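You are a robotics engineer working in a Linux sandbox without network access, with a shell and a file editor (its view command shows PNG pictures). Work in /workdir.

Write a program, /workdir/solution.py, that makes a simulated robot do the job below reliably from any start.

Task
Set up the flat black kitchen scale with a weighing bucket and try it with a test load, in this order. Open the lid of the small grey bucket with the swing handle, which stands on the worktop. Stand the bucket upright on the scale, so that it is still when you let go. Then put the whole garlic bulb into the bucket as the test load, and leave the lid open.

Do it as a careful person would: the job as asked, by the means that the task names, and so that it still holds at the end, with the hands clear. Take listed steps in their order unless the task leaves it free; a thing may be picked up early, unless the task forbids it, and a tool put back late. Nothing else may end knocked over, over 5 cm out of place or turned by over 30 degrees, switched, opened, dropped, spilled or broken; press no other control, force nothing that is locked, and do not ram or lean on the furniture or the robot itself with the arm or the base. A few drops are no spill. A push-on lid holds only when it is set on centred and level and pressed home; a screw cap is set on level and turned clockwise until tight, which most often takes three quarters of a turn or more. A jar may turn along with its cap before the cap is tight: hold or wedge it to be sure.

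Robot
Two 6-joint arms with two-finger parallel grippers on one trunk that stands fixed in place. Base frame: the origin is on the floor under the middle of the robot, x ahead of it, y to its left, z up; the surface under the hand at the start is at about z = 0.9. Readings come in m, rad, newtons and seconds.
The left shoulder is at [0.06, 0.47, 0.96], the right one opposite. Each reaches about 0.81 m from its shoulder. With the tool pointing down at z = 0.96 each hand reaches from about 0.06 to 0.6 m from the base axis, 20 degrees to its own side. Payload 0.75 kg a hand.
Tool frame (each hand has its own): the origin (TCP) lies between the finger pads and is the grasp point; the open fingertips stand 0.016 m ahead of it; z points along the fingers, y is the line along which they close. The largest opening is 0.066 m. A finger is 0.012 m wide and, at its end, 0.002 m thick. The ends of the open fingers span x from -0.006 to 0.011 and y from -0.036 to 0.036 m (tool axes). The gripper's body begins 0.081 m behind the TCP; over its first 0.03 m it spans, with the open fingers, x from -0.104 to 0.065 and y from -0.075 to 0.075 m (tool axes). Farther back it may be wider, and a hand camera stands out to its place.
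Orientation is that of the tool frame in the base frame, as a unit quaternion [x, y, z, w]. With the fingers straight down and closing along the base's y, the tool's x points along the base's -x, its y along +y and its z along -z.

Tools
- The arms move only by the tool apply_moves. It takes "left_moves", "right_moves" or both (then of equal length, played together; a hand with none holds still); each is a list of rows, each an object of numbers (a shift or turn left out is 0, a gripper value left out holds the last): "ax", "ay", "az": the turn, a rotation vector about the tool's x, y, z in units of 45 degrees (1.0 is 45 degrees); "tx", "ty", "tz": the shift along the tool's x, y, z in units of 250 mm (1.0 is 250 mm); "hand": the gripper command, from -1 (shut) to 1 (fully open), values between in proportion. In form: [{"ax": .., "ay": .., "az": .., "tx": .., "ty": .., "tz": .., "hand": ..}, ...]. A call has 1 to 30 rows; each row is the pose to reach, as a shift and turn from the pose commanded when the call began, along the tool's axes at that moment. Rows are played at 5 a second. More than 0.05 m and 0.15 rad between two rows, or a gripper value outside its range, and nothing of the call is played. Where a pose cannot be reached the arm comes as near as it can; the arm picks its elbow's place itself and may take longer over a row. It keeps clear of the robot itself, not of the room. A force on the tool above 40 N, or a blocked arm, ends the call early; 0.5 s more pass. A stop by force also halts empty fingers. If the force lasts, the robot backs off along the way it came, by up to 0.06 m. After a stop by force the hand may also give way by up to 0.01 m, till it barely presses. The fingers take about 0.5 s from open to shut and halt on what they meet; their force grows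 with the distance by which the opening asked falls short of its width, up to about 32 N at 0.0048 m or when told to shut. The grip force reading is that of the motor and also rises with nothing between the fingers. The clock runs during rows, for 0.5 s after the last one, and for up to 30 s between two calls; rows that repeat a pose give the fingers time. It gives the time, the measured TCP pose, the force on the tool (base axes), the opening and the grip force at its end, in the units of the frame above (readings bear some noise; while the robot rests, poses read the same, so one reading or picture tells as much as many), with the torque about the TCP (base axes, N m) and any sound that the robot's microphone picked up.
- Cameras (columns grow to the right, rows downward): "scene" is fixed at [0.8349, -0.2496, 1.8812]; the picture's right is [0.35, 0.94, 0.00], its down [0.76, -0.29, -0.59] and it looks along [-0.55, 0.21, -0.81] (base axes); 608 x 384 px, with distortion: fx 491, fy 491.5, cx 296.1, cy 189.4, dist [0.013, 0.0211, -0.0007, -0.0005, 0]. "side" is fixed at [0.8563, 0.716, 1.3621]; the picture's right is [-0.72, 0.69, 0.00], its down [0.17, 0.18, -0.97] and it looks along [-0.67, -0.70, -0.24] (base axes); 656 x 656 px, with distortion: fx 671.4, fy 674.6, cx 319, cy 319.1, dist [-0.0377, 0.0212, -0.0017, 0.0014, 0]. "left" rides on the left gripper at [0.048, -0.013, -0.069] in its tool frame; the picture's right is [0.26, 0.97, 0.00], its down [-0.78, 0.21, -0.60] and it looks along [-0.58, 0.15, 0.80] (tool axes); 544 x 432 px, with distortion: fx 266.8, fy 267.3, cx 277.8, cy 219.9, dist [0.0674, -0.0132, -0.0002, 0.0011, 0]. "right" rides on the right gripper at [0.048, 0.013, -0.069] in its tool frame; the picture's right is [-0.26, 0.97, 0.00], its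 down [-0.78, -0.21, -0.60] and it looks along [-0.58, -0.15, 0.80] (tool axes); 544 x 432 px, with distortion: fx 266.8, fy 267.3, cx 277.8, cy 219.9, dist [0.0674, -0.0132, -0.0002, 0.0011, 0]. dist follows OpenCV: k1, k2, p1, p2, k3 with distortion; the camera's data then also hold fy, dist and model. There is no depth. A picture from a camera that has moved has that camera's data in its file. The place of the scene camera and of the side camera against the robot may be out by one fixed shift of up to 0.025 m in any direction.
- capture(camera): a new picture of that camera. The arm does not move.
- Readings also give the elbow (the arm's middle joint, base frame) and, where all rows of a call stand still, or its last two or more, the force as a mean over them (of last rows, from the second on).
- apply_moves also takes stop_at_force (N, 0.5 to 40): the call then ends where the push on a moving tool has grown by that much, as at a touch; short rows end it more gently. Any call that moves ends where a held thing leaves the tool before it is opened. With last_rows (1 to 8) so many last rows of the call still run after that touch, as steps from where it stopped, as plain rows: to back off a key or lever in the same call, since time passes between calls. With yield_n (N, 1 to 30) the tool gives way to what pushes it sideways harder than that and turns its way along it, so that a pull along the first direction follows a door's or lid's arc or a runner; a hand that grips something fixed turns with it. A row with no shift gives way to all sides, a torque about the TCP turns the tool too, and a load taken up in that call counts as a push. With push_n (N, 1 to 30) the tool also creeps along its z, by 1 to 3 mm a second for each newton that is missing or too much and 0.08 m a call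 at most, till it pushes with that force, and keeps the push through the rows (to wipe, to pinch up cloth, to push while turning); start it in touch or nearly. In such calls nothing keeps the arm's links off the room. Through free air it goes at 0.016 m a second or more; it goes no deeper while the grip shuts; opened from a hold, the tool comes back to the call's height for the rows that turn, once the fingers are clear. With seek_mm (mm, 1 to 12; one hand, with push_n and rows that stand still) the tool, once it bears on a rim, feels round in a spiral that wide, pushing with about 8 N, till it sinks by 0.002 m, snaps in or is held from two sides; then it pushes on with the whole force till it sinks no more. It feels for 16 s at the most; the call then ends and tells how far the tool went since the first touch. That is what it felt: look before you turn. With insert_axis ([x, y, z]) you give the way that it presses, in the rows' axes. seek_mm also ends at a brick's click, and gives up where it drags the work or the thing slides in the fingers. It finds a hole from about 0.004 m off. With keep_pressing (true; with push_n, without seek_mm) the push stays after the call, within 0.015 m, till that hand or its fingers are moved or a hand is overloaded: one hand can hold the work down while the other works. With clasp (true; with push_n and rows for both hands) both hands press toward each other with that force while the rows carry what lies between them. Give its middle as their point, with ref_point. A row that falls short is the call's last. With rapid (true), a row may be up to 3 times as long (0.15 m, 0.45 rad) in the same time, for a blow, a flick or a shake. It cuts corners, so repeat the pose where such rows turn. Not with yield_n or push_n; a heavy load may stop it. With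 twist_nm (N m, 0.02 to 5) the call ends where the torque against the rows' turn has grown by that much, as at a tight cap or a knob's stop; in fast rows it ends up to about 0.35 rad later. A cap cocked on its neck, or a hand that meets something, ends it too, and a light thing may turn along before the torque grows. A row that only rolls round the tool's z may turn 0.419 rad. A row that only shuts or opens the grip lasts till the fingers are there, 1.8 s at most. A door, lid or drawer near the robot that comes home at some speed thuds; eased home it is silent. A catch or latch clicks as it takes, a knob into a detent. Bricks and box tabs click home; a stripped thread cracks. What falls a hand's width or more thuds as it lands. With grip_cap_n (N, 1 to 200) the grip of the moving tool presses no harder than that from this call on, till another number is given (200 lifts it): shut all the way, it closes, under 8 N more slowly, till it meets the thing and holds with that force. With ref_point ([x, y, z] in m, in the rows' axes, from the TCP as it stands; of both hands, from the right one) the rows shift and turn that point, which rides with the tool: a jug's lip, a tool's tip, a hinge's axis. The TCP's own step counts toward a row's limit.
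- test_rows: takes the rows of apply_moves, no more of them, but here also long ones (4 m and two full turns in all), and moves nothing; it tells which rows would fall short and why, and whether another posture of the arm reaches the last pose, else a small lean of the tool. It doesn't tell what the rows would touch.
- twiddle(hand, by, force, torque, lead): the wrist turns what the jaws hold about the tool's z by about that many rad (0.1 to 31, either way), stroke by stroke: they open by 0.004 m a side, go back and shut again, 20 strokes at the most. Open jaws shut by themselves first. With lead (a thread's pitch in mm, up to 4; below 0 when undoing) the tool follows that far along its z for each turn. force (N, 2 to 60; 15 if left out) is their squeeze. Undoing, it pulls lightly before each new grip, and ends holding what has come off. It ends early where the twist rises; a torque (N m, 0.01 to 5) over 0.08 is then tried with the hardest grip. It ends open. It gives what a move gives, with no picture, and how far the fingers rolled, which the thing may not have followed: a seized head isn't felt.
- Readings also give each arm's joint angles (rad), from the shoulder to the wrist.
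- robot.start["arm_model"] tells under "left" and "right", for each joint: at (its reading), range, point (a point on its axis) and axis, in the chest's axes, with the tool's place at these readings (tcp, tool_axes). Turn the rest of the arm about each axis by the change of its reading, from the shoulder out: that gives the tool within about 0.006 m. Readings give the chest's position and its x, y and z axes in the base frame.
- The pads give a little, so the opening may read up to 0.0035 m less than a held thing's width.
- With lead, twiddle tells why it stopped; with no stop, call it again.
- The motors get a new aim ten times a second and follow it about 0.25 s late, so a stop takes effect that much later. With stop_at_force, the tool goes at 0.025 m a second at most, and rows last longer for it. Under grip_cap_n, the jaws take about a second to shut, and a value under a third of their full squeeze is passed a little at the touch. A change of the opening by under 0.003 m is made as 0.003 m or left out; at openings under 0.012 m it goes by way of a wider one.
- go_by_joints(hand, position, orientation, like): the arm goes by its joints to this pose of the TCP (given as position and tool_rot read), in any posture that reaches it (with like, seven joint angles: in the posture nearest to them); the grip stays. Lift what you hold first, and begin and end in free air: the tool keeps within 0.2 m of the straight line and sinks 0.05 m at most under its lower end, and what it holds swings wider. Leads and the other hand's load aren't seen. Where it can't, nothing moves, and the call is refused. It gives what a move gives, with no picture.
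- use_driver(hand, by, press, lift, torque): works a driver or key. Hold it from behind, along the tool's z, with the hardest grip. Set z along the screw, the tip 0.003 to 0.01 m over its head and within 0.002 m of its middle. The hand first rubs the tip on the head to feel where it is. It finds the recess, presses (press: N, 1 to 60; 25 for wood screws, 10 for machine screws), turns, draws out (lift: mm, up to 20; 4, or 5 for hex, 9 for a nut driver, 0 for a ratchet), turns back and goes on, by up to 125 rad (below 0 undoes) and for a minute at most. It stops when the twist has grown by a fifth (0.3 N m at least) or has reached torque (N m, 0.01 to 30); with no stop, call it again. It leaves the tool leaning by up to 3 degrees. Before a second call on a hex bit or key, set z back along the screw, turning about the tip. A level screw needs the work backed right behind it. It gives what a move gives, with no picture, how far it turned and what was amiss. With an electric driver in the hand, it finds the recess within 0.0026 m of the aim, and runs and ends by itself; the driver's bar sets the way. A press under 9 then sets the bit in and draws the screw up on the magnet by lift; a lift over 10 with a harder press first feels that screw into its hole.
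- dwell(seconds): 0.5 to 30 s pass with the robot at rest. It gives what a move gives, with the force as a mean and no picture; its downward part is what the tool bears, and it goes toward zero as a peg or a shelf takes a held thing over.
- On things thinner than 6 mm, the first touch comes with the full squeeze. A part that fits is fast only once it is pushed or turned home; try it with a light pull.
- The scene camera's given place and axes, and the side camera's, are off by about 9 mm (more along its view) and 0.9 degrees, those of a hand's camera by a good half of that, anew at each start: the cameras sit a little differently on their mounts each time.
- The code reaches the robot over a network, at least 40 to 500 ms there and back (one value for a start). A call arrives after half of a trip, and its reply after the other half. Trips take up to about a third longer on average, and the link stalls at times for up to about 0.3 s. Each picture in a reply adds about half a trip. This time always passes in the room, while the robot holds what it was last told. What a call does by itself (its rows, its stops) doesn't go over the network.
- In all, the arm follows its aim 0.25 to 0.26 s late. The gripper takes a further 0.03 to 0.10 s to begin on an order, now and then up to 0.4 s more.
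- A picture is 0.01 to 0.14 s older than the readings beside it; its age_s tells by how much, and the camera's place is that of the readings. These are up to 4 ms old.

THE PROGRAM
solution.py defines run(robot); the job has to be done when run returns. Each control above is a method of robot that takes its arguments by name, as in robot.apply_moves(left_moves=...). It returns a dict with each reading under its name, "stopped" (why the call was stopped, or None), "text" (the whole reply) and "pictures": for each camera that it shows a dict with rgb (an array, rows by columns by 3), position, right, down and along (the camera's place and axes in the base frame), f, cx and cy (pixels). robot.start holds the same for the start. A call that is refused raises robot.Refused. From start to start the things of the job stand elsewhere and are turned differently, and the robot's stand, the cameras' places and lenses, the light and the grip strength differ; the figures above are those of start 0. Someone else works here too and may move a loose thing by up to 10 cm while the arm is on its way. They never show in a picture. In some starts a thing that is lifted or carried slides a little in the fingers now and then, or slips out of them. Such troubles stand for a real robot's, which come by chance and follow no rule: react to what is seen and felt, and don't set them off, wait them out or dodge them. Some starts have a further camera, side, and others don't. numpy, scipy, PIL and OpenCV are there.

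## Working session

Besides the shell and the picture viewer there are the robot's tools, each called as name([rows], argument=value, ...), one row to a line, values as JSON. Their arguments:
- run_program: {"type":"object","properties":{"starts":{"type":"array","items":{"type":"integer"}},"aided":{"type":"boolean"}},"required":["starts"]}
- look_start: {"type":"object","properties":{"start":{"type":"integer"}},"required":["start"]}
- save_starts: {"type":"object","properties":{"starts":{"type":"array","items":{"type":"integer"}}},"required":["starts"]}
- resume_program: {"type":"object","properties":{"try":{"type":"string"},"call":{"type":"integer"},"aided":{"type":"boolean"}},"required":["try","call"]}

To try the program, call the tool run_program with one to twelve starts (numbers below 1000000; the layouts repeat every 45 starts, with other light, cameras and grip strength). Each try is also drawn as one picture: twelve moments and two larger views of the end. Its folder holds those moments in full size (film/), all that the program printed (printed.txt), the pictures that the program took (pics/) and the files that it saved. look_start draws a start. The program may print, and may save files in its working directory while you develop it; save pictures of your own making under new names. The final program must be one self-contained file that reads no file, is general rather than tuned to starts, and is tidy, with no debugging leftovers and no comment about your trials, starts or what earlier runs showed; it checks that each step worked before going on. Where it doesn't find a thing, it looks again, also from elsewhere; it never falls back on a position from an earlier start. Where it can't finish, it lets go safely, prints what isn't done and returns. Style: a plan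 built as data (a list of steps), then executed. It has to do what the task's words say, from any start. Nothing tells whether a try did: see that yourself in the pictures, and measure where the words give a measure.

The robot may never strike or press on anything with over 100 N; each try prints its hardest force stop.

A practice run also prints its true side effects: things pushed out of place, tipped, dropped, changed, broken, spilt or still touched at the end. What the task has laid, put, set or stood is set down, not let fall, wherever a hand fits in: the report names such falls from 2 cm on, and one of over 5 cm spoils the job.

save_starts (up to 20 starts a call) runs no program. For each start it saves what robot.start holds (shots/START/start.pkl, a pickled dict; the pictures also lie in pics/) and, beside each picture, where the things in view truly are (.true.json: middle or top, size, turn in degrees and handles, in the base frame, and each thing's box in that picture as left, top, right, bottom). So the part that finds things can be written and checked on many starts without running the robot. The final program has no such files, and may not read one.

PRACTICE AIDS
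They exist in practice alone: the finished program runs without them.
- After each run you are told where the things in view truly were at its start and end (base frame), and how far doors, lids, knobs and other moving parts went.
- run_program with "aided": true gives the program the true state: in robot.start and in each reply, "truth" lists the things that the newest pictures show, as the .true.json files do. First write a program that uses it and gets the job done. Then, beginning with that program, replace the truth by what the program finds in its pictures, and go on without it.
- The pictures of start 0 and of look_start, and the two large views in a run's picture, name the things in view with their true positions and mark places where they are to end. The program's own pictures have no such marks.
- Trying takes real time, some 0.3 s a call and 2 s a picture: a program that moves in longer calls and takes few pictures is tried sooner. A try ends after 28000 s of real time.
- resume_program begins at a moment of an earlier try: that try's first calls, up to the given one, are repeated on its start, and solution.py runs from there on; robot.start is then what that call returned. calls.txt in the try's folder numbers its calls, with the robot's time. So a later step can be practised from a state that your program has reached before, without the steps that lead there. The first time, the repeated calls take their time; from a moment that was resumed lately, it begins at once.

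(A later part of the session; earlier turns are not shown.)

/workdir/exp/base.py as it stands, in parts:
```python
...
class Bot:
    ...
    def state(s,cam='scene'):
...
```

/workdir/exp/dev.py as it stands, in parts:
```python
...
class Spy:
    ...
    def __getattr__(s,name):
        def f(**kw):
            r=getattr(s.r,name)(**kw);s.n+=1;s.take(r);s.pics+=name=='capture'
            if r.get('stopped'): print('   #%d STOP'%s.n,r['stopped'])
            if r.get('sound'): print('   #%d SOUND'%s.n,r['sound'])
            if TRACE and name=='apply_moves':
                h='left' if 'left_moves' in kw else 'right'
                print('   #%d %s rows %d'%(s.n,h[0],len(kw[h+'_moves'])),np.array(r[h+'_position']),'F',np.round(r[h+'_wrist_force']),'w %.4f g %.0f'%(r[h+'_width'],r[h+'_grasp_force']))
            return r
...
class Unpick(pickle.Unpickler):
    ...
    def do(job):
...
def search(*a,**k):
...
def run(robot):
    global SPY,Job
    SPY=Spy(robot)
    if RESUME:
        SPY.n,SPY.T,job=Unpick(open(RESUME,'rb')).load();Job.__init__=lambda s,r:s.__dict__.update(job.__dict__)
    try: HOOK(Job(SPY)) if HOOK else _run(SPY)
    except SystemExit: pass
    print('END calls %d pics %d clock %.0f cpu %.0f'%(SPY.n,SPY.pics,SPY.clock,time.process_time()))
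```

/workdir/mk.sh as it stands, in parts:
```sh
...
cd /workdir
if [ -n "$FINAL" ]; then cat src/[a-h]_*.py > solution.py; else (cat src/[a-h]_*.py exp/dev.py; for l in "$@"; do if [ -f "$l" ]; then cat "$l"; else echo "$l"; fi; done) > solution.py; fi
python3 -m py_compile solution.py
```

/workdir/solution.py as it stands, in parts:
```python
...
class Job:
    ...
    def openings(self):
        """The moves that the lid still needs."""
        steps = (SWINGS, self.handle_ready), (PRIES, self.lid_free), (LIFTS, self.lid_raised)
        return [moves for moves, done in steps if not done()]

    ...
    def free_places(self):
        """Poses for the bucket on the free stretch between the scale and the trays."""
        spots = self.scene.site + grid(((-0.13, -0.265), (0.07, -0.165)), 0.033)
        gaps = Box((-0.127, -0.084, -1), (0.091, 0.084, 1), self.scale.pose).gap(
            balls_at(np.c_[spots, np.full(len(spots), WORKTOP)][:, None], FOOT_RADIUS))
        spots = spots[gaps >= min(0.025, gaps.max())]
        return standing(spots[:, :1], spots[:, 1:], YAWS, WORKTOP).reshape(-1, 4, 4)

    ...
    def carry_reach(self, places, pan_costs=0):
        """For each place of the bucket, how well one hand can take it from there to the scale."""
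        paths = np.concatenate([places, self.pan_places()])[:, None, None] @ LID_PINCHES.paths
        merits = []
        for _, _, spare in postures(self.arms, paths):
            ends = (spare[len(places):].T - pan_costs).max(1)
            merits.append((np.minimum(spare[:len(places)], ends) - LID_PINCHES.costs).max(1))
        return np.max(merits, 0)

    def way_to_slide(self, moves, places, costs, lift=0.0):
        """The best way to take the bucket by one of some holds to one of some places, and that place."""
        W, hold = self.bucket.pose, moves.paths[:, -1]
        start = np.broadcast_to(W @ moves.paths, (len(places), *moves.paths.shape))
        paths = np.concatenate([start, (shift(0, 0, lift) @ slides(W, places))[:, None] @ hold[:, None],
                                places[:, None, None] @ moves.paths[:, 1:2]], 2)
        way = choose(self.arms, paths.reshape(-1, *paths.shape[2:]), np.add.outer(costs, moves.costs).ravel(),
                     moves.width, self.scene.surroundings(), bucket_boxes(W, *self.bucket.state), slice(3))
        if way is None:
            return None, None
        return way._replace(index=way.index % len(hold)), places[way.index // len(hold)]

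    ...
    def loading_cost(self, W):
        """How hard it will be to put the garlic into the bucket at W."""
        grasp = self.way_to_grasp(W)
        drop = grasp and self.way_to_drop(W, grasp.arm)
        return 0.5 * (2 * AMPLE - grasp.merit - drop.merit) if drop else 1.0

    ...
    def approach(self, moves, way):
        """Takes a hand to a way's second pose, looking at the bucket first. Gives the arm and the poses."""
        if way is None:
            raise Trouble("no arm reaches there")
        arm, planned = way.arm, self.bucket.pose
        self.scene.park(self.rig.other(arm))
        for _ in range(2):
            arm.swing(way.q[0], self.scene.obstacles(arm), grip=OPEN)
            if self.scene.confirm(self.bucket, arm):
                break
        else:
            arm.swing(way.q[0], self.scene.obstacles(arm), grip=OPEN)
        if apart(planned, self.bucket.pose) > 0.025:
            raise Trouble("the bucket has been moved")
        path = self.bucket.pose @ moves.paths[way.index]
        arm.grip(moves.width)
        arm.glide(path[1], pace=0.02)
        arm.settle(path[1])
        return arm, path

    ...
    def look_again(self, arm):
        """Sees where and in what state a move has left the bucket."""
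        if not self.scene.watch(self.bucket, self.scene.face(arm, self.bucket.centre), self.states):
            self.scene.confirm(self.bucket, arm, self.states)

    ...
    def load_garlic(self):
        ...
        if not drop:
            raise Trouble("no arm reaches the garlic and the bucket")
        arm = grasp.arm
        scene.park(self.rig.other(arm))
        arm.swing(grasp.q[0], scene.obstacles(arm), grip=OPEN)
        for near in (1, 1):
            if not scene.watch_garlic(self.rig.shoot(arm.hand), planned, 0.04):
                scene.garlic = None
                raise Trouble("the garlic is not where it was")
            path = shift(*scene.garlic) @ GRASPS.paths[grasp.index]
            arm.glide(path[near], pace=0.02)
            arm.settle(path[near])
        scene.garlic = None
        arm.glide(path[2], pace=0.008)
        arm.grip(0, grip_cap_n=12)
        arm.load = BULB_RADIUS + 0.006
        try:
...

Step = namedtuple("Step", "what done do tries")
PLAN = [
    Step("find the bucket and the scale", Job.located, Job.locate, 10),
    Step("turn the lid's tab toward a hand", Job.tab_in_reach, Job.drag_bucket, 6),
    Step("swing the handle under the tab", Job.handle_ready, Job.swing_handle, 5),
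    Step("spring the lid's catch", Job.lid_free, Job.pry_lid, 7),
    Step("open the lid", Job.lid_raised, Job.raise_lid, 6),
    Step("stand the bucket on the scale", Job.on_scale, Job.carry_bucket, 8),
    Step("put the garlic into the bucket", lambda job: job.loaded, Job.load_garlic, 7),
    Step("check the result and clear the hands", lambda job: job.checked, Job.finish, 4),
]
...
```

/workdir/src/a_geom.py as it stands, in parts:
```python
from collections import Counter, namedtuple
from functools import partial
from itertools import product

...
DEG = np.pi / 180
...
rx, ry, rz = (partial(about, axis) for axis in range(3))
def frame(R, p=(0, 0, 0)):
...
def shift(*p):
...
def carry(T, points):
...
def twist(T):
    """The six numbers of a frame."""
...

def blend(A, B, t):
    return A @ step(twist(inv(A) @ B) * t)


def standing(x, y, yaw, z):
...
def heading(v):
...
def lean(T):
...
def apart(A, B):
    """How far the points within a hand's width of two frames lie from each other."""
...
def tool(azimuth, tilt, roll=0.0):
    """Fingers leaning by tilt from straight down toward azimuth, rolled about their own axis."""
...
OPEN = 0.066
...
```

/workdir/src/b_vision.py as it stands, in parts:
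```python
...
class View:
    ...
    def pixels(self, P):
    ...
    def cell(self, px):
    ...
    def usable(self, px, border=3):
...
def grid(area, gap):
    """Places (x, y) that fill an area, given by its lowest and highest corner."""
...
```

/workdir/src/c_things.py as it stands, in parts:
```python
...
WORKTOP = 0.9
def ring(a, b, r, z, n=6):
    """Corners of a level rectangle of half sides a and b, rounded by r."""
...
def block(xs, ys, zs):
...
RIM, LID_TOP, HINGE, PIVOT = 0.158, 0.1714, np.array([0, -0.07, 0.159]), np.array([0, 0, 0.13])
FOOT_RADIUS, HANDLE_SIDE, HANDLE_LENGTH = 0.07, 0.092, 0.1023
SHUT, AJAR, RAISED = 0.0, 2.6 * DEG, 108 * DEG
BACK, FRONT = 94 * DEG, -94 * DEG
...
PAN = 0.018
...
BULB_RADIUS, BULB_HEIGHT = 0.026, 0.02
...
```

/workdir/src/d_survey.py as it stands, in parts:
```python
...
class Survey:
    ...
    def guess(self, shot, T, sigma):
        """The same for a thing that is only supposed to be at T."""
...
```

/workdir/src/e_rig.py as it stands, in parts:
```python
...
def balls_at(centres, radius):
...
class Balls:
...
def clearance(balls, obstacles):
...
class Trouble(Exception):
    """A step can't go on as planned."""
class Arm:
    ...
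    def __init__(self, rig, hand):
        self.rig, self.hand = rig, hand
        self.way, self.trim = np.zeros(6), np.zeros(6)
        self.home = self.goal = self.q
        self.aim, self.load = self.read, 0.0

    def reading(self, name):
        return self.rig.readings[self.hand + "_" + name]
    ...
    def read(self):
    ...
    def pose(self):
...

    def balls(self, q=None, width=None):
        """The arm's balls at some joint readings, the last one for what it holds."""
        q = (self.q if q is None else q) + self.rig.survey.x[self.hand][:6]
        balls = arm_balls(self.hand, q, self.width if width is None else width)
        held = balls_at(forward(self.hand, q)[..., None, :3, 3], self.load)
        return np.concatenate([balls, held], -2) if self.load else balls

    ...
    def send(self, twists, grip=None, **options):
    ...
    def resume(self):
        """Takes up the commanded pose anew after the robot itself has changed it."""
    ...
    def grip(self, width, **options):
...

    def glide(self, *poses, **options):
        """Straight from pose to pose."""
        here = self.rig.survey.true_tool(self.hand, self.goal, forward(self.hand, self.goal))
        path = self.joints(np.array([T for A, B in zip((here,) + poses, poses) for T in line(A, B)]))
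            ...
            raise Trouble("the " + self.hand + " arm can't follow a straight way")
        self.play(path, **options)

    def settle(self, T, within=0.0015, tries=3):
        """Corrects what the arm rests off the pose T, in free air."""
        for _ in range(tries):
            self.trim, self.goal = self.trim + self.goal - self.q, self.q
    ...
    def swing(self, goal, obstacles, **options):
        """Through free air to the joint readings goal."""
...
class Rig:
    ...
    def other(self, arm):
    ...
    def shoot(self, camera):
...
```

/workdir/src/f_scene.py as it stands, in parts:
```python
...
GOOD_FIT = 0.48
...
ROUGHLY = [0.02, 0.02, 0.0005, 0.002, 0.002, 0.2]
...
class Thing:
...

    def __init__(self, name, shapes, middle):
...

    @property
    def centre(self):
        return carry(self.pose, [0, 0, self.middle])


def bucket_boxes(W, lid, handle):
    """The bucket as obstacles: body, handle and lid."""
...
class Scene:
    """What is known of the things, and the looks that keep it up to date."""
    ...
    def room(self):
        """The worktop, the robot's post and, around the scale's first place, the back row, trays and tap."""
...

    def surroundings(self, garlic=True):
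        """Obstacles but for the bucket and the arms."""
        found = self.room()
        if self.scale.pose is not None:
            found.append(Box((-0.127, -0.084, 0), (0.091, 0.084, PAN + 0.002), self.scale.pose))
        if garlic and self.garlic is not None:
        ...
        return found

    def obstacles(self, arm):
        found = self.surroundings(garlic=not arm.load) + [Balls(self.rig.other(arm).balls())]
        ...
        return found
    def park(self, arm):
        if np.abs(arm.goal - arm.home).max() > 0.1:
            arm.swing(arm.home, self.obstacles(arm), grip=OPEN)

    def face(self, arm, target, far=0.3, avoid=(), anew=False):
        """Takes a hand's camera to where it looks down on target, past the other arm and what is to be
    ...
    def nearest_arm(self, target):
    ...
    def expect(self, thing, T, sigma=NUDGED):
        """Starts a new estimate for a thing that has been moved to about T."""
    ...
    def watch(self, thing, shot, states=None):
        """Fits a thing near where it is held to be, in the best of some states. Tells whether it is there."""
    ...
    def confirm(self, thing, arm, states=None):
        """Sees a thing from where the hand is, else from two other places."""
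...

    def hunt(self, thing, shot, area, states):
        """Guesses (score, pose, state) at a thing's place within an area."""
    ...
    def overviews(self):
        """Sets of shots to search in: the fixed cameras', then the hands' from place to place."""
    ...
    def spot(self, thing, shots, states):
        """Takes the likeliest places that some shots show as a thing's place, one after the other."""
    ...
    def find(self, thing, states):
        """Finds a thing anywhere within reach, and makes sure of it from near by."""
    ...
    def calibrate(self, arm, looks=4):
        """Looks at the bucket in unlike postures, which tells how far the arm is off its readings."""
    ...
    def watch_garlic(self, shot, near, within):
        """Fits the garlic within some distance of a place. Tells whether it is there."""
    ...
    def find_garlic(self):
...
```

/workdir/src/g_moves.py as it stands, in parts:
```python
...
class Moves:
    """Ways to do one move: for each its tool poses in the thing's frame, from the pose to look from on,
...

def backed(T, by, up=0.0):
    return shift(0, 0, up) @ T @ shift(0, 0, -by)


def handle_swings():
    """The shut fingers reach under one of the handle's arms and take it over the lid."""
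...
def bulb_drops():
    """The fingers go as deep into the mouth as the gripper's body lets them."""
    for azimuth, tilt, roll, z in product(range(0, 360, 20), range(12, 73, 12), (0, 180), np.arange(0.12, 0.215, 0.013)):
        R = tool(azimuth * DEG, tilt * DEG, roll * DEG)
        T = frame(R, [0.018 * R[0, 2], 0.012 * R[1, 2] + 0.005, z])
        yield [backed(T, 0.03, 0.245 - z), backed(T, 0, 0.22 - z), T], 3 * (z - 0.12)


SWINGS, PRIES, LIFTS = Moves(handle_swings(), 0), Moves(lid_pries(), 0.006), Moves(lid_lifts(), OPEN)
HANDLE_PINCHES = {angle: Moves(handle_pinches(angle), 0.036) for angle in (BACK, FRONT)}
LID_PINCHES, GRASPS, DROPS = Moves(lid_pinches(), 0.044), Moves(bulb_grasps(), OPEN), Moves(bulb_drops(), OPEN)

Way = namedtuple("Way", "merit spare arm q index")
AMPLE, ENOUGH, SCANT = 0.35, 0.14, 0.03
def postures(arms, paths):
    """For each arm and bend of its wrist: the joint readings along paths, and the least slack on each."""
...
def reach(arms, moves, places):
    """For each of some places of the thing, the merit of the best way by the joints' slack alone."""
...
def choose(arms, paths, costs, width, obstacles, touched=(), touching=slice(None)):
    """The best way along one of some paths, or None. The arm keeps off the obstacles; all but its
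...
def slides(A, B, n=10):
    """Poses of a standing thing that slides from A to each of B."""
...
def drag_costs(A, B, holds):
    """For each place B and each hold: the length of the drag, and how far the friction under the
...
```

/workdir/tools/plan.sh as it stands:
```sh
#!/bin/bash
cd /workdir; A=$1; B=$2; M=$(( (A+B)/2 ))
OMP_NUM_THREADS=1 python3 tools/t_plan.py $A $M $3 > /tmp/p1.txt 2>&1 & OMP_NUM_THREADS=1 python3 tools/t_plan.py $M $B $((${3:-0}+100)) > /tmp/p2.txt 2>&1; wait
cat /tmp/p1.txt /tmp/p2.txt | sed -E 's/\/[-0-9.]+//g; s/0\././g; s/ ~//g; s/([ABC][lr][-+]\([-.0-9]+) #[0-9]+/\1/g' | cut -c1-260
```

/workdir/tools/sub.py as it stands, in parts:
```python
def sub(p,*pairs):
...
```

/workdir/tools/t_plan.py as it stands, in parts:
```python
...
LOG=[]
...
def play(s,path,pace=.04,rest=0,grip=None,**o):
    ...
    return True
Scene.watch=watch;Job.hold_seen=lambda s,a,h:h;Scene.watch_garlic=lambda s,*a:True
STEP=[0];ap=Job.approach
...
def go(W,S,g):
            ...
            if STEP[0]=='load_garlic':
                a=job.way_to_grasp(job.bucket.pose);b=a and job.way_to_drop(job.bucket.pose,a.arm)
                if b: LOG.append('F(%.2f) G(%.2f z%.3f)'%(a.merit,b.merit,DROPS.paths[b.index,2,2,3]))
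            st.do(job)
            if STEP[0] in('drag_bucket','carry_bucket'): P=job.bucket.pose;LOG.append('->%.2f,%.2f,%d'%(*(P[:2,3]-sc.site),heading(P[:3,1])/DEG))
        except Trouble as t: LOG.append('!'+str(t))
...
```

View /workdir/view/a.png

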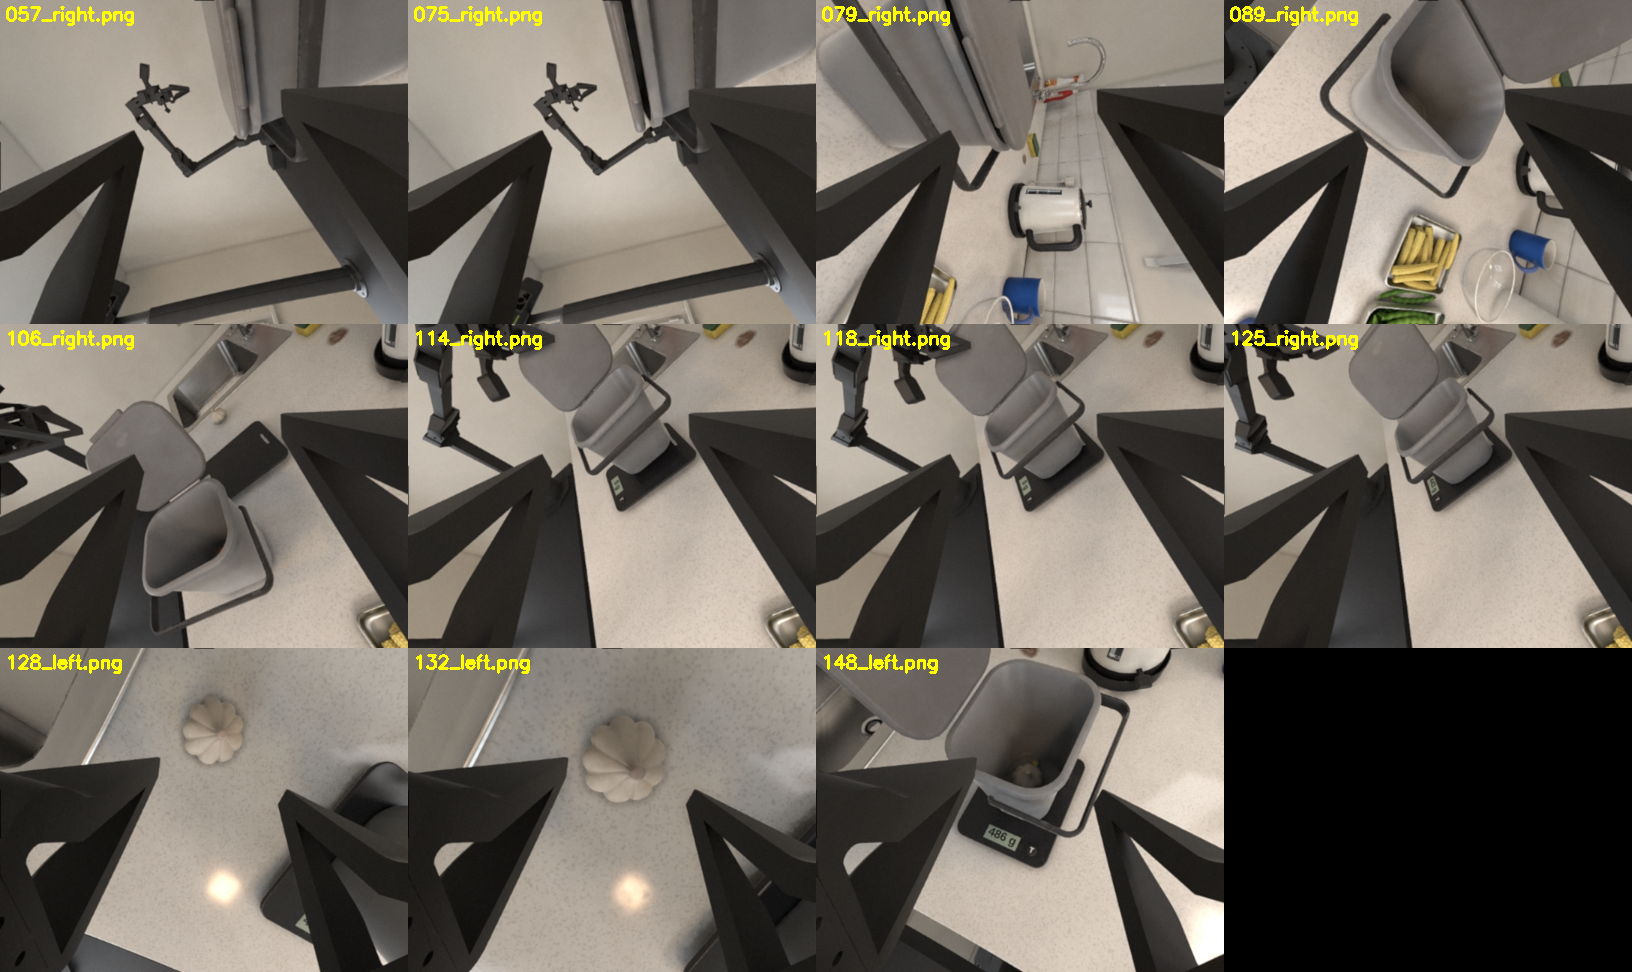

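```bash
cd /workdir; cat > src/h_job.py <<'E'


# ---------------------------------------------------------------- choosing how

YAWS = np.arange(0, 360, 15) * DEG
CARRY_HEIGHT = 0.025


class Planner:
    """Picks arms, holds and places for the things as the scene now has them."""

    def __init__(self, scene):
        self.scene, self.bucket, self.scale = scene, scene.bucket, scene.scale
        self.arms = list(scene.rig.arms.values())

    def way_to(self, moves):
        W = self.bucket.pose
        return choose(self.arms, W @ moves.paths, moves.costs, moves.width, self.scene.surroundings(),
                      bucket_boxes(W, *self.bucket.state))

    def way_to_grasp(self, W):
        obstacles = self.scene.surroundings(garlic=False) + bucket_boxes(W, *self.bucket.state)
        return choose(self.arms, shift(*self.scene.garlic) @ GRASPS.paths, GRASPS.costs, OPEN, obstacles)

    def way_to_drop(self, W, arm):
        rim = carry(W, ring(0.078, 0.065, 0.036, RIM - 0.005, 2))
        rim = balls_at(np.linspace(rim, np.roll(rim, 1, 0), 8), 0.006)
        obstacles = self.scene.room() + bucket_boxes(W, RAISED, self.bucket.state[1])[1:] + [Balls(rim)]
        return choose([arm], W @ DROPS.paths, DROPS.costs, OPEN, obstacles)

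    def free_places(self):
        """Poses for the bucket on the free stretch between the scale and the trays."""
        spots = self.scene.site + grid(((-0.13, -0.265), (0.07, -0.165)), 0.033)
        feet = balls_at(np.c_[spots, np.full(len(spots), WORKTOP)][:, None], FOOT_RADIUS)
        gaps = clearance(feet, self.scene.low_things())
        spots = spots[gaps >= min(0.025, gaps.max())]
        return standing(spots[:, :1], spots[:, 1:], YAWS, WORKTOP).reshape(-1, 4, 4)

    def pan_places(self):
        """Poses for the bucket on the scale, and for each how hard it is to put the garlic in."""
        places, costs = standing(*self.scale.pose[:2, 3], YAWS, WORKTOP + PAN), np.zeros((len(YAWS), 1))
        for i, place in enumerate([] if self.scene.garlic is None else places):
            grasp = self.way_to_grasp(place)
            drop = grasp and self.way_to_drop(place, grasp.arm)
            costs[i] = -0.3 * (grasp.merit + drop.merit) if drop else 1.0
        return places, costs - costs.min()

    def carry_reach(self, places):
        """For each place of the bucket, how well one hand can take it from there to the scale."""
        (pan, costs), merits = self.pan_places(), []
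        starts, ends = slice(len(places)), slice(len(places), None)
        for _, q, spare in postures(self.arms, np.concatenate([places, pan])[:, None, None] @ LID_PINCHES.paths):
            far = np.abs(q[starts, None, :, -1] - q[ends, :, -1]).max(-1) > 2
            merits.append((np.minimum(spare[starts, None], spare[ends]) - far - costs - LID_PINCHES.costs).max((1, 2)))
        return np.max(merits, 0)

    def way_to_slide(self, moves, places, costs, lift=0.0):
        """The best way to take the bucket by one of some holds to one of some places, and that place."""
        W, hold = self.bucket.pose, moves.paths[:, -1]
        start = np.broadcast_to(W @ moves.paths, (len(places), *moves.paths.shape))
        paths = np.concatenate([start, (shift(0, 0, lift) @ slides(W, places))[:, None] @ hold[:, None],
                                places[:, None, None] @ moves.paths[:, 1:2]], 2)
        way = choose(self.arms, paths.reshape(-1, *paths.shape[2:]), (costs + moves.costs).ravel(), moves.width,
                     self.scene.surroundings(), bucket_boxes(W, *self.bucket.state)[:2 if lift else 3], slice(3))
        if way is None:
            return None, None
        return way._replace(index=way.index % len(hold)), places[way.index // len(hold)]

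    def way_to_carry(self):
        return self.way_to_slide(LID_PINCHES, *self.pan_places(), CARRY_HEIGHT)

    def way_to_drag(self, moves, openings):
        """A drag to where the moves still needed to open the lid, and then the carry, are within reach."""
        places = self.free_places()
        merits = self.carry_reach(places)
        if openings:
            merits = np.min([reach(self.arms, move, places) for move in openings], 0) + 0.15 * np.maximum(merits, 0)
        costs = 3 * (AMPLE - merits)[:, None] + drag_costs(self.bucket.pose, places, moves.paths[:, -1])
        return self.way_to_slide(moves, places, costs)


# ---------------------------------------------------------------- the job

class Job:
    def __init__(self, robot):
        self.rig = Rig(robot)
        self.scene = Scene(self.rig)
        self.planner = Planner(self.scene)
        self.bucket, self.scale, self.arms = self.scene.bucket, self.scene.scale, self.planner.arms
        self.states = [self.bucket.state]
        self.calibrated = self.loaded = self.checked = False
        self.drags = 0

    # -- what is done

    def located(self):
        return self.calibrated and None not in (self.bucket.key, self.scale.key)

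    def lid_raised(self):
        return self.bucket.state[0] == RAISED

    def lid_free(self):
        return self.bucket.state[0] != SHUT

    def handle_ready(self):
        return self.lid_free() or self.bucket.state[1] == FRONT

    def openings(self):
        """The moves that the lid still needs."""
        steps = (SWINGS, self.handle_ready), (PRIES, self.lid_free), (LIFTS, self.lid_raised)
        return [moves for moves, done in steps if not done()]

    def tab_in_reach(self):
        least = -0.1 if self.drags > 1 or self.handle_ready() else ENOUGH
        return all(way and way.merit > least for way in map(self.planner.way_to, self.openings()))

    def lid_in_reach(self):
        if self.on_scale():
            return True
        way = self.planner.way_to_carry()[0]
        return way is not None and way.merit > (0.05, 0.0, -0.2)[min(self.drags, 2)]

    def on_scale(self):
        off = carry(inv(self.scale.pose), self.bucket.pose[:3, 3]) - [0, 0, PAN]
        return norm(off[:2]) < 0.02 and abs(off[2]) < 0.008 and lean(self.bucket.pose) < 4 * DEG

    # -- looking

    def locate(self):
        scene = self.scene
        if scene.site is None:
            shots = next(scene.overviews())
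            for thing in self.scale, self.bucket:
                next(scene.spot(thing, shots, [thing.state]), None)
            if self.scale.pose is not None:
                scene.site = self.scale.pose[:2, 3]
        if self.bucket.key is None:
            scene.find(self.bucket, self.states)
        if not self.calibrated:
            for arm in self.arms[::-1]:
                scene.calibrate(arm)
        if self.scale.key is None:
            scene.find(self.scale, [None])
        if not self.calibrated:
            scene.site = self.scale.pose[:2, 3]
            for camera in self.rig.fixed:
                shot = self.rig.shoot(camera)
                for thing in self.bucket, self.scale:
                    scene.watch(thing, shot)
            self.calibrated = True
            scene.find_garlic()

    def look_again(self, arm):
        """Sees where and in what state a move has left the bucket."""
        self.scene.face(arm, self.bucket.centre)
        self.scene.confirm(self.bucket, arm, self.states)
        self.states = [self.bucket.state]

    def upset(self, lids=None, handles=None):
        """Notes that the next move may shift the bucket, and in what states it may leave it."""
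        lid, handle = self.bucket.state
        self.states = list(product(lids or [lid], handles or [handle]))
        self.scene.expect(self.bucket, self.bucket.pose)

    def approach(self, moves, way):
        """Takes a hand to a way's second pose, looking at the bucket first. Gives the arm and the poses."""
        if way is None:
            raise Trouble("no arm reaches there")
        arm, planned = way.arm, self.bucket.pose
        self.scene.park(self.rig.other(arm))
        arm.swing(way.q[0], self.scene.obstacles(arm), grip=OPEN)
        looked_about = not self.scene.confirm(self.bucket, arm)
        if apart(planned, self.bucket.pose) > 0.025:
            raise Trouble("the bucket has been moved")
        if looked_about:
            arm.swing(way.q[0], self.scene.obstacles(arm), grip=OPEN)
        if moves is LIFTS:
            self.check_catch(arm)
        path = self.bucket.pose @ moves.paths[way.index]
        arm.grip(moves.width)
        arm.engaged = moves.width
        arm.glide(path[1], pace=0.02)
        arm.settle(path[1])
        return arm, path

    def check_catch(self, arm):
        sprung = self.scene.slit_shows(self.rig.shoot(arm.hand))
        self.bucket.state = AJAR if sprung else SHUT, self.bucket.state[1]
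        if not sprung:
            raise Trouble("the lid's catch still holds")

    # -- the lid

    def drag_bucket(self):
        moves = HANDLE_PINCHES[self.bucket.state[1]]
        way, place = self.planner.way_to_drag(moves, self.openings())
        arm, path = self.approach(moves, way)
        _, leave, hold = moves.paths[way.index]
        self.drags += 1
        arm.glide(path[2], pace=0.01)
        arm.pinch(200, 0.005, 0.02, "handle")
        try:
            arm.glide(*slides(self.bucket.pose, place[None])[0] @ hold, pace=0.012, rest=1)
        finally:
            self.scene.expect(self.bucket, arm.pose @ inv(hold), ROUGHLY)
        arm.grip(moves.width)
        arm.glide(place @ leave, pace=0.015)
        self.look_again(arm)

    def swing_handle(self):
        arm, path = self.approach(SWINGS, self.planner.way_to(SWINGS))
        self.upset(handles=(BACK, FRONT))
        arm.glide(path[2], pace=0.012)
        arm.glide(*path[3:], pace=0.012)
        self.bucket.state = SHUT, FRONT
        self.look_again(arm)

    def pry_lid(self):
        arm, path = self.approach(PRIES, self.planner.way_to(PRIES))
        arm.glide(path[2], pace=0.01)
        arm.settle(path[2])
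        self.upset(lids=(SHUT, AJAR))
        arm.glide(path[3], pace=0.008)
        for width in (0.017, 0.02, 0.023, 0.026):
            arm.glide(backed(path[3], 0, max(0, width - 0.018) / 2), grip=width, rest=2, grip_cap_n=200)
        arm.grip(PRIES.width)
        arm.glide(path[2], path[1], pace=0.01)
        arm.glide(path[0], grip=OPEN, rest=1)
        if self.scene.confirm(self.bucket, arm, self.states):
            self.check_catch(arm)

    def raise_lid(self):
        arm, path = self.approach(LIFTS, self.planner.way_to(LIFTS))
        self.upset(lids=(SHUT, AJAR, RAISED))
        arm.glide(*path[2:-2], pace=0.008, rest=1)
        arm.glide(*path[-2:], pace=0.015)
        self.bucket.state, self.drags = self.states[-1], 0
        self.look_again(arm)

    # -- the bucket onto the scale

    def carry_bucket(self):
        way, place = self.planner.way_to_carry()
        arm, path = self.approach(LID_PINCHES, way)
        scene, watcher, start = self.scene, self.rig.other(arm), self.bucket.pose
        scene.face(watcher, carry(place, [0, 0, 0.12]), 0.36, [Balls(arm.balls(way.q, OPEN))])
        if not self.scale_under(place):
            raise Trouble("the scale is not where it was")
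        arm.glide(path[2], pace=0.012)
        arm.pinch(200, 0.006, 0.02, "lid")
        self.hold, unloaded = LID_PINCHES.paths[way.index, 2], arm.trim
        try:
            self.hover(arm, place)
            if not self.scale_under(place):
                if self.scale.key is None:
                    raise Trouble("the scale is not where it was")
                place = standing(*self.scale.pose[:2, 3], heading(place[:3, 0]), WORKTOP + PAN)
                self.hover(arm, place)
            self.set_down(arm, place, unloaded)
        except Trouble:
            if arm.width > 0.006:
                self.hover(arm, start)
                self.set_down(arm, start, unloaded)
            raise
        finally:
            scene.expect(self.bucket, arm.pose @ inv(self.hold), ROUGHLY)
        arm.grip(0.022)
        arm.grip(LID_PINCHES.width)
        arm.glide(backed(place @ self.hold, 0.1), pace=0.015, rest=1)
        scene.confirm(self.bucket, watcher)

    def scale_under(self, place):
        """Whether the middle of the scale's pan is still at a place."""
        return self.scene.glance(self.scale) and norm((self.scale.pose - place)[:2, 3]) < 0.008

    def hover(self, arm, place):
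        """Lifts the held bucket, and takes it to over a place."""
        W, z = arm.pose @ inv(self.hold), WORKTOP + PAN + CARRY_HEIGHT
        lifted, over = (standing(*T[:2, 3], heading(T[:3, 0]), z) for T in (W, place))
        arm.glide(lifted @ self.hold, pace=0.008)
        arm.settle(lifted @ self.hold, 0.003)
        arm.glide(*slides(lifted, over[None])[0] @ self.hold, pace=0.012, rest=2)
        self.see_hold(arm)

    def set_down(self, arm, place, unloaded):
        """Lowers the held bucket till it stands, and takes off the lead that made up for its weight."""
        arm.glide(backed(place @ self.hold, 0, 0.012), pace=0.006)
        arm.settle(backed(place @ self.hold, 0, 0.012), 0.002)
        self.see_hold(arm)
        arm.glide(place @ self.hold, pace=0.005)
        arm.trim = unloaded
        arm.glide(backed(place @ self.hold, 0, -0.003), pace=0.005, rest=3)

    def see_hold(self, arm):
        """Sees with the other hand how the bucket hangs in the fingers."""
        shot, hold = self.rig.shoot(self.rig.other(arm).hand), self.hold
        mean, cov = self.rig.survey.guess(shot, arm.pose, [0.005] * 3 + [0.07] * 3)
        into = np.block([[hold[:3, :3], np.cross(hold[:3, 3], hold[:3, :3].T).T], [np.zeros((3, 3)), hold[:3, :3]]])
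        self.bucket.pose = arm.pose @ inv(hold)
        fit = search(self.scene.view(shot, self.bucket.centre), self.bucket.shapes[self.bucket.state],
                     (mean @ inv(hold), into @ cov @ into.T))
        if fit.count > 60 and fit.quality > GOOD_FIT:
            self.bucket.pose = self.rig.survey.eye(shot) @ fit.T
            self.hold = inv(self.bucket.pose) @ arm.pose

    # -- the garlic

    def load_garlic(self):
        scene = self.scene
        if scene.garlic is None:
            scene.find_garlic()
        grasp, planned = self.planner.way_to_grasp(self.bucket.pose), scene.garlic
        drop = grasp and self.planner.way_to_drop(self.bucket.pose, grasp.arm)
        if not drop:
            raise Trouble("no arm reaches both the garlic and the bucket")
        arm = grasp.arm
        scene.park(self.rig.other(arm))
        arm.swing(grasp.q[0], scene.obstacles(arm), grip=OPEN)
        for _ in range(2):
            if not scene.watch_garlic(self.rig.shoot(arm.hand), planned, 0.04):
                scene.garlic = None
                raise Trouble("the garlic is not where it was")
            path, arm.engaged = shift(*scene.garlic) @ GRASPS.paths[grasp.index], OPEN
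            arm.glide(path[1], pace=0.02)
            arm.settle(path[1])
        scene.garlic = None
        arm.glide(path[2], pace=0.008)
        arm.pinch(12, 0.035, 0.063, "garlic")
        arm.load = BULB_RADIUS + 0.006
        try:
            self.take_garlic_over(arm, path[3], drop)
        except Trouble:
            if arm.width > 0.035:
                arm.swing(grasp.q[3], scene.obstacles(arm), pace=0.025)
                arm.glide(path[2], pace=0.008, rest=1)
            raise
        finally:
            arm.load, arm.engaged = 0.0, OPEN
        arm.grip(OPEN)
        self.loaded = True
        arm.glide(*self.bucket.pose @ DROPS.paths[drop.index, 1::-1], pace=0.01)

    def take_garlic_over(self, arm, lifted, drop):
        arm.glide(lifted, pace=0.015)
        arm.swing(drop.q[0], self.scene.obstacles(arm), pace=0.025)
        path = self.bucket.pose @ DROPS.paths[drop.index]
        arm.glide(path[1], pace=0.01)
        arm.settle(path[1], 0.002)
        arm.glide(path[2], pace=0.008, rest=1)
        if arm.width < 0.035:
            raise Trouble("the garlic has slipped from the fingers")

    def check_result(self):
        scene, way = self.scene, self.planner.way_to(PEEKS)
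        arm = way.arm if way else scene.nearest_arm(self.bucket.centre)
        scene.park(self.rig.other(arm))
        if way:
            arm.swing(way.q[0], scene.obstacles(arm), grip=OPEN)
            self.rig.shoot(arm.hand)
        self.upset(lids=(SHUT, RAISED))
        self.look_again(arm)
        scene.park(arm)
        self.checked = self.lid_raised() and self.on_scale()

    def let_go(self):
        for arm in self.arms:
            with suppress(Trouble):
                arm.withdraw()


Step = namedtuple("Step", "what done do tries")
PLAN = [
    Step("find the things", Job.located, Job.locate, 10),
    Step("turn the lid's tab toward a hand", Job.tab_in_reach, Job.drag_bucket, 6),
    Step("swing the handle under the tab", Job.handle_ready, Job.swing_handle, 5),
    Step("spring the lid's catch", Job.lid_free, Job.pry_lid, 7),
    Step("open the lid", Job.lid_raised, Job.raise_lid, 6),
    Step("turn the lid toward a hand that reaches the scale", Job.lid_in_reach, Job.drag_bucket, 6),
    Step("stand the bucket on the scale", Job.on_scale, Job.carry_bucket, 8),
    Step("put the garlic into the bucket", lambda job: job.loaded, Job.load_garlic, 7),
    Step("check the result and clear the hands", lambda job: job.checked, Job.check_result, 4),
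]


def run(robot):
    job, tries = Job(robot), Counter()
    while True:
        step = next((step for step in PLAN if not step.done(job)), None)
        if step is None or tries[step] == step.tries:
            break
        tries[step] += 1
        print(step.what)
        try:
            step.do(job)
        except Trouble as trouble:
            print("  " + str(trouble))
            job.let_go()
    if step:
        for arm in job.arms:
            with suppress(Trouble):
                job.scene.park(arm)
        print("Not done: " + "; ".join(step.what for step in PLAN[PLAN.index(step):]))
E
cat > /tmp/ed.py <<'E'
exec(open('tools/sub.py').read())
sub('src/a_geom.py',("from functools import partial\n","from contextlib import suppress\nfrom functools import partial\n"))
sub('src/g_moves.py',("""    for azimuth, tilt, roll, z in product(range(0, 360, 20), range(12, 73, 12), (0, 180), np.arange(0.12, 0.215, 0.013)):
        R = tool(azimuth * DEG, tilt * DEG, roll * DEG)
        T = frame(R, [0.018 * R[0, 2], 0.012 * R[1, 2] + 0.005, z])
        yield [backed(T, 0.03, 0.245 - z), backed(T, 0, 0.22 - z), T], 3 * (z - 0.12)
""","""    for azimuth, tilt, roll, z in product(range(0, 360, 20), range(12, 73, 12), (0, 180), np.arange(0.12, 0.225, 0.013)):
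        R, past = tool(azimuth * DEG, tilt * DEG, roll * DEG), np.interp(z, (0.16, 0.21), (1, -0.3))
        T = frame(R, [0.018 * past * R[0, 2], 0.012 * past * R[1, 2] + 0.005, z])
        yield [backed(T, 0.03, 0.25 - z), backed(T, 0, 0.228 - z), T], 3 * (z - 0.12)


def peeks():
    \"\"\"The hand's camera looks down into the open bucket.\"\"\"
    for azimuth, tilt, z, short in product(range(0, 360, 20), range(25, 76, 10), (0.27, 0.3, 0.33), (0, 0.025, 0.05)):
        R = tool(azimuth * DEG, tilt * DEG, np.pi)
        eye = np.array([0, 0, z]) - short * rz(azimuth * DEG)[:, 0]
        yield [frame(R, eye - R @ [0.048, 0, -0.069])], 3 * short + 0.003 * abs(tilt - 35)
"""),
("""Moves(bulb_drops(), OPEN)
""","""Moves(bulb_drops(), OPEN)
PEEKS = Moves(peeks(), OPEN)
"""),
("""def backed(T, by, up=0.0):
    return shift(0, 0, up) @ T @ shift(0, 0, -by)


""",""))
sub('src/a_geom.py',("""def blend(A, B, t):""","""def backed(T, by, up=0.0):
    return shift(0, 0, up) @ T @ shift(0, 0, -by)


def blend(A, B, t):"""))
sub('src/e_rig.py',("""        self.aim, self.load = self.read, 0.0
""","""        self.aim, self.load, self.engaged = self.read, 0.0, None
"""),
("""    what the joints will trail through friction and weight.\"\"\"""","""    what the joints will trail through friction and weight. load: the radius of what it carries;
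    engaged: while the hand is at a thing, the opening with which to leave it.\"\"\""""),
("""    def glide(self, *poses, **options):""","""    def pinch(self, force, least, most, what):
        self.grip(0, grip_cap_n=force)
        if not least < self.width < most:
            raise Trouble("the fingers missed the " + what)

    def withdraw(self):
        \"\"\"Lets go of what the hand is at, and goes straight back from it.\"\"\"
        if self.engaged is not None:
            self.grip(self.engaged, grip_cap_n=200)
            self.engaged = None
            self.send([twist(inv(self.aim) @ backed(self.aim, by, by / 5)) for by in np.linspace(0.01, 0.07, 7)])
            self.resume()

    def glide(self, *poses, **options):"""),
("""        self.play(path, **options)

    def settle""","""        self.play(path, **options)
        if np.abs(self.q - self.goal).max() > 0.3:
            self.resume()

    def settle"""),
("""        self.trim = np.zeros(6)
        self.play(path, rest=1, **options)
        if np.abs(self.q - goal).max() > 0.3:
            self.resume()
            raise""","""        self.trim, self.engaged = np.zeros(6), None
        self.play(path, rest=1, **options)
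        if np.abs(self.q - goal).max() > 0.3:
            self.resume()
            raise"""))
sub('src/f_scene.py',("""    def surroundings(self, garlic=True):
        \"\"\"Obstacles but for the bucket and the arms.\"\"\"
        found = self.room()
""","""    def low_things(self, garlic=True):
        found = []
"""),
("""    def obstacles(self, arm):""","""    def surroundings(self, garlic=True):
        \"\"\"Obstacles but for the bucket and the arms.\"\"\"
        return self.room() + self.low_things(garlic)

    def obstacles(self, arm):"""),
("""    def hunt(self, thing, shot, area, states):""","""    def glance(self, thing):
        \"\"\"Looks for a thing at or near its place with the cameras as they stand. Tells whether it is found.\"\"\"
        cameras = [hand for hand, arm in self.rig.arms.items() if arm.engaged is None and not arm.parked]
        shots, middle = [], thing.centre[:2]
        for camera in cameras + self.rig.fixed:
            shots.append(self.rig.shoot(camera))
            if self.watch(thing, shots[-1]):
                return True
        for shot in shots:
            for _, T, _ in self.hunt(thing, shot, (middle - 0.12, middle + 0.12), [thing.state])[:1]:
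                self.expect(thing, T, ROUGHLY)
                if self.watch(thing, shot):
                    return True
        thing.key = None
        return False

    def slit_shows(self, shot):
        \"\"\"Whether a look at the bucket's front shows a dark slit between its rim and its lid.\"\"\"
        view, into = self.view(shot, self.bucket.centre), inv(self.survey.eye(shot)) @ self.bucket.pose
        heights = np.arange(0.148, 0.176, 0.0005)
        px = view.pixels(carry(into, block(np.linspace(-0.05, 0.05, 21), [0.069], heights))).reshape(21, -1, 2)
        tones = view.soft[view.cell(px)][view.usable(px).all(1)]
        dark = (tones < np.percentile(tones, 60, axis=1, keepdims=True) - 0.5).sum(1) * 0.0005
        print("   slit", len(dark), np.round(1000 * dark, 1))
        return len(dark) < 4 or np.median(dark) > 0.0015

    def hunt(self, thing, shot, area, states):"""),
("""        if np.abs(arm.goal - arm.home).max() > 0.1:
""","""        if not arm.parked:
"""))
sub('src/e_rig.py',("""    def balls(self, q=None""","""    @property
    def parked(self):
        return np.abs(self.goal - self.home).max() < 0.1

    def balls(self, q=None"""))
sub('tools/t_plan.py',("Job.hold_seen=lambda s,a,h:h;","Job.see_hold=Job.check_catch=lambda s,a:setattr(s.bucket,'state',(max(AJAR,s.bucket.state[0]),s.bucket.state[1]));"),
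("a=job.way_to_grasp(job.bucket.pose);b=a and job.way_to_drop","a=job.planner.way_to_grasp(job.bucket.pose);b=a and job.planner.way_to_drop"),
("            st.do(job)\n","            if STEP[0]=='check_result':\n                a=job.planner.way_to(PEEKS);LOG.append('P'+(a.arm.hand[0]+'%.2f'%a.merit if a else '?'))\n            st.do(job)\n"))
sub('exp/dev.py',("""            if r.get('sound'): print('   #%d SOUND'%s.n,r['sound'])
""","""            for k in set(r)-set(s.start)-{'truth'}:
                if r[k] is not None: print('   #%d'%s.n,k,r[k])
"""),
("""    SPY=Spy(robot)
""","""    SPY=Spy(robot);out=sys.stdout;sys.stdout=open('log.txt','w',buffering=1)
"""),
("""    except SystemExit: pass
""","""    except SystemExit: pass
    except Exception: print(traceback.format_exc());print(traceback.format_exc(),file=out)
    sys.stdout=out
"""))
E
python3 /tmp/ed.py; ./mk.sh "TRACE=True"; time tools/plan.sh 20 35
```

```text
20 OK tab-174 Ar+(.32) Br+(.33) Cr+(.35) Efr+(.01 #7) ->-.08,-.22,-150 Dl+(.26 #10) ->.00,-.00,-135 F(.26) G(.14 z.185) Pl.32 7s
21 OK tab-83 Ar+(.32) Br+(.30) Cr+(.34) Efr+(.03 #26) ->-.11,-.18,-119 Dl+(.25 #12) ->-.00,-.00,-105 F(.26) G(.02 z.224) Pr.07 4s
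22 OK tab7 El-(.03 #41) ->-.08,-.18,-75 Ar+(.32) Br+(.33) Cr+(.35) Efr-(.06 #27) ->-.08,-.18,-105 Dl+(.25 #8) ->.00,.00,-105 F(.27) G(.07 z.211) Pl.29 10s
23 OK tab-71 Ar+(.32) Br+(.32) Cr+(.32) Efr-(.09 #27) ->-.11,-.18,-105 Dl+(.25 #8) ->.00,-.00,-90 F(.24) G(.07 z.211) Pl.24 5s
24 OK tab-141 Al+(.28) Br+(.33) Cr+(.31) Dl-(.13 #8) ->.00,-.00,-105 F(.23) G(.13 z.185) Pl.32 3s
25 OK tab-105 El+(.35 #56) ->-.05,-.25,-90 Ar+(.32) Br+(.33) Cr+(.32) Dl+(.28 #6) ->-.00,-.00,-90 F(.26) G(.16 z.172) Pl.35 8s
26 FAIL tab149 Ar+(.32) Bl+(.33) Cr+(.33) Efr-(-.73 #45) ->-.11,-.22,-120 Dl+(.09 #10) !the left arm can't follow a straight way Dl+(.10 #10) !the left arm can't follow a straight way Dl+(.10 #10) !the left arm can't follow a straight way Dl+(.10 #10) !the lef
27 OK tab-165 Al+(.32) Br+(.33) Cr+(.35) Dl+(.26 #12) ->.00,-.00,-149 F(.26) G(.17 z.172) Pl.33 3s
28 OK tab173 Ar+(.32) Bl+(.33) Cr+(.33) Efr+(.11 #50) ->-.08,-.25,-150 Dl+(.26 #10) ->-.00,-.00,-149 F(.26) G(.16 z.172) Pl.33 9s
29 OK tab-85 Ar+(.28) Br+(.17) Cr+(.24) Efr+(-.09 #31) ->.05,-.25,-45 Dr+(.26 #8) ->.00,.00,14 F(.25) G(.03 z.224) Pr.04 4s
30 OK tab148 Ar+(.32) Br+(.33) Cr+(.35) Dr+(.26 #11) ->.00,.00,135 F(.26) G(.06 z.211) Pr.29 1s
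31 OK tab-97 Ar+(.32) Br+(.33) Cr+(.32) Efr-(-.41 #20) ->-.08,-.18,0 Dl+(.17 #13) ->-.00,-.00,29 F(.26) G(-.26 z.224) Pl-.22 4s
32 OK tab127 Ar+(.31) Bl+(.33) Cr+(.23) Efl-(.04 #45) ->-.11,-.18,59 Dl+(.27 #11) ->.00,-.00,59 F(.26) G(.14 z.172) Pl.33 8s
33 OK tab160 Ar+(.32) Bl+(.33) Cr+(.23) Efl+(.08 #26) ->-.11,-.18,-165 Dl+(.27 #10) ->.00,-.00,-134 F(.26) G(.14 z.185) Pl.32 8s
34 OK tab-95 Ar+(.32) Br+(.29) Cr+(.26) Efr-(-.03 #26) ->.05,-.25,-45 Dr+(.24 #8) ->.00,.00,14 F(.25) G(.03 z.224) Pr.04 4s
real	0m49.070s
user	1m29.817s
sys	0m3.922s
```

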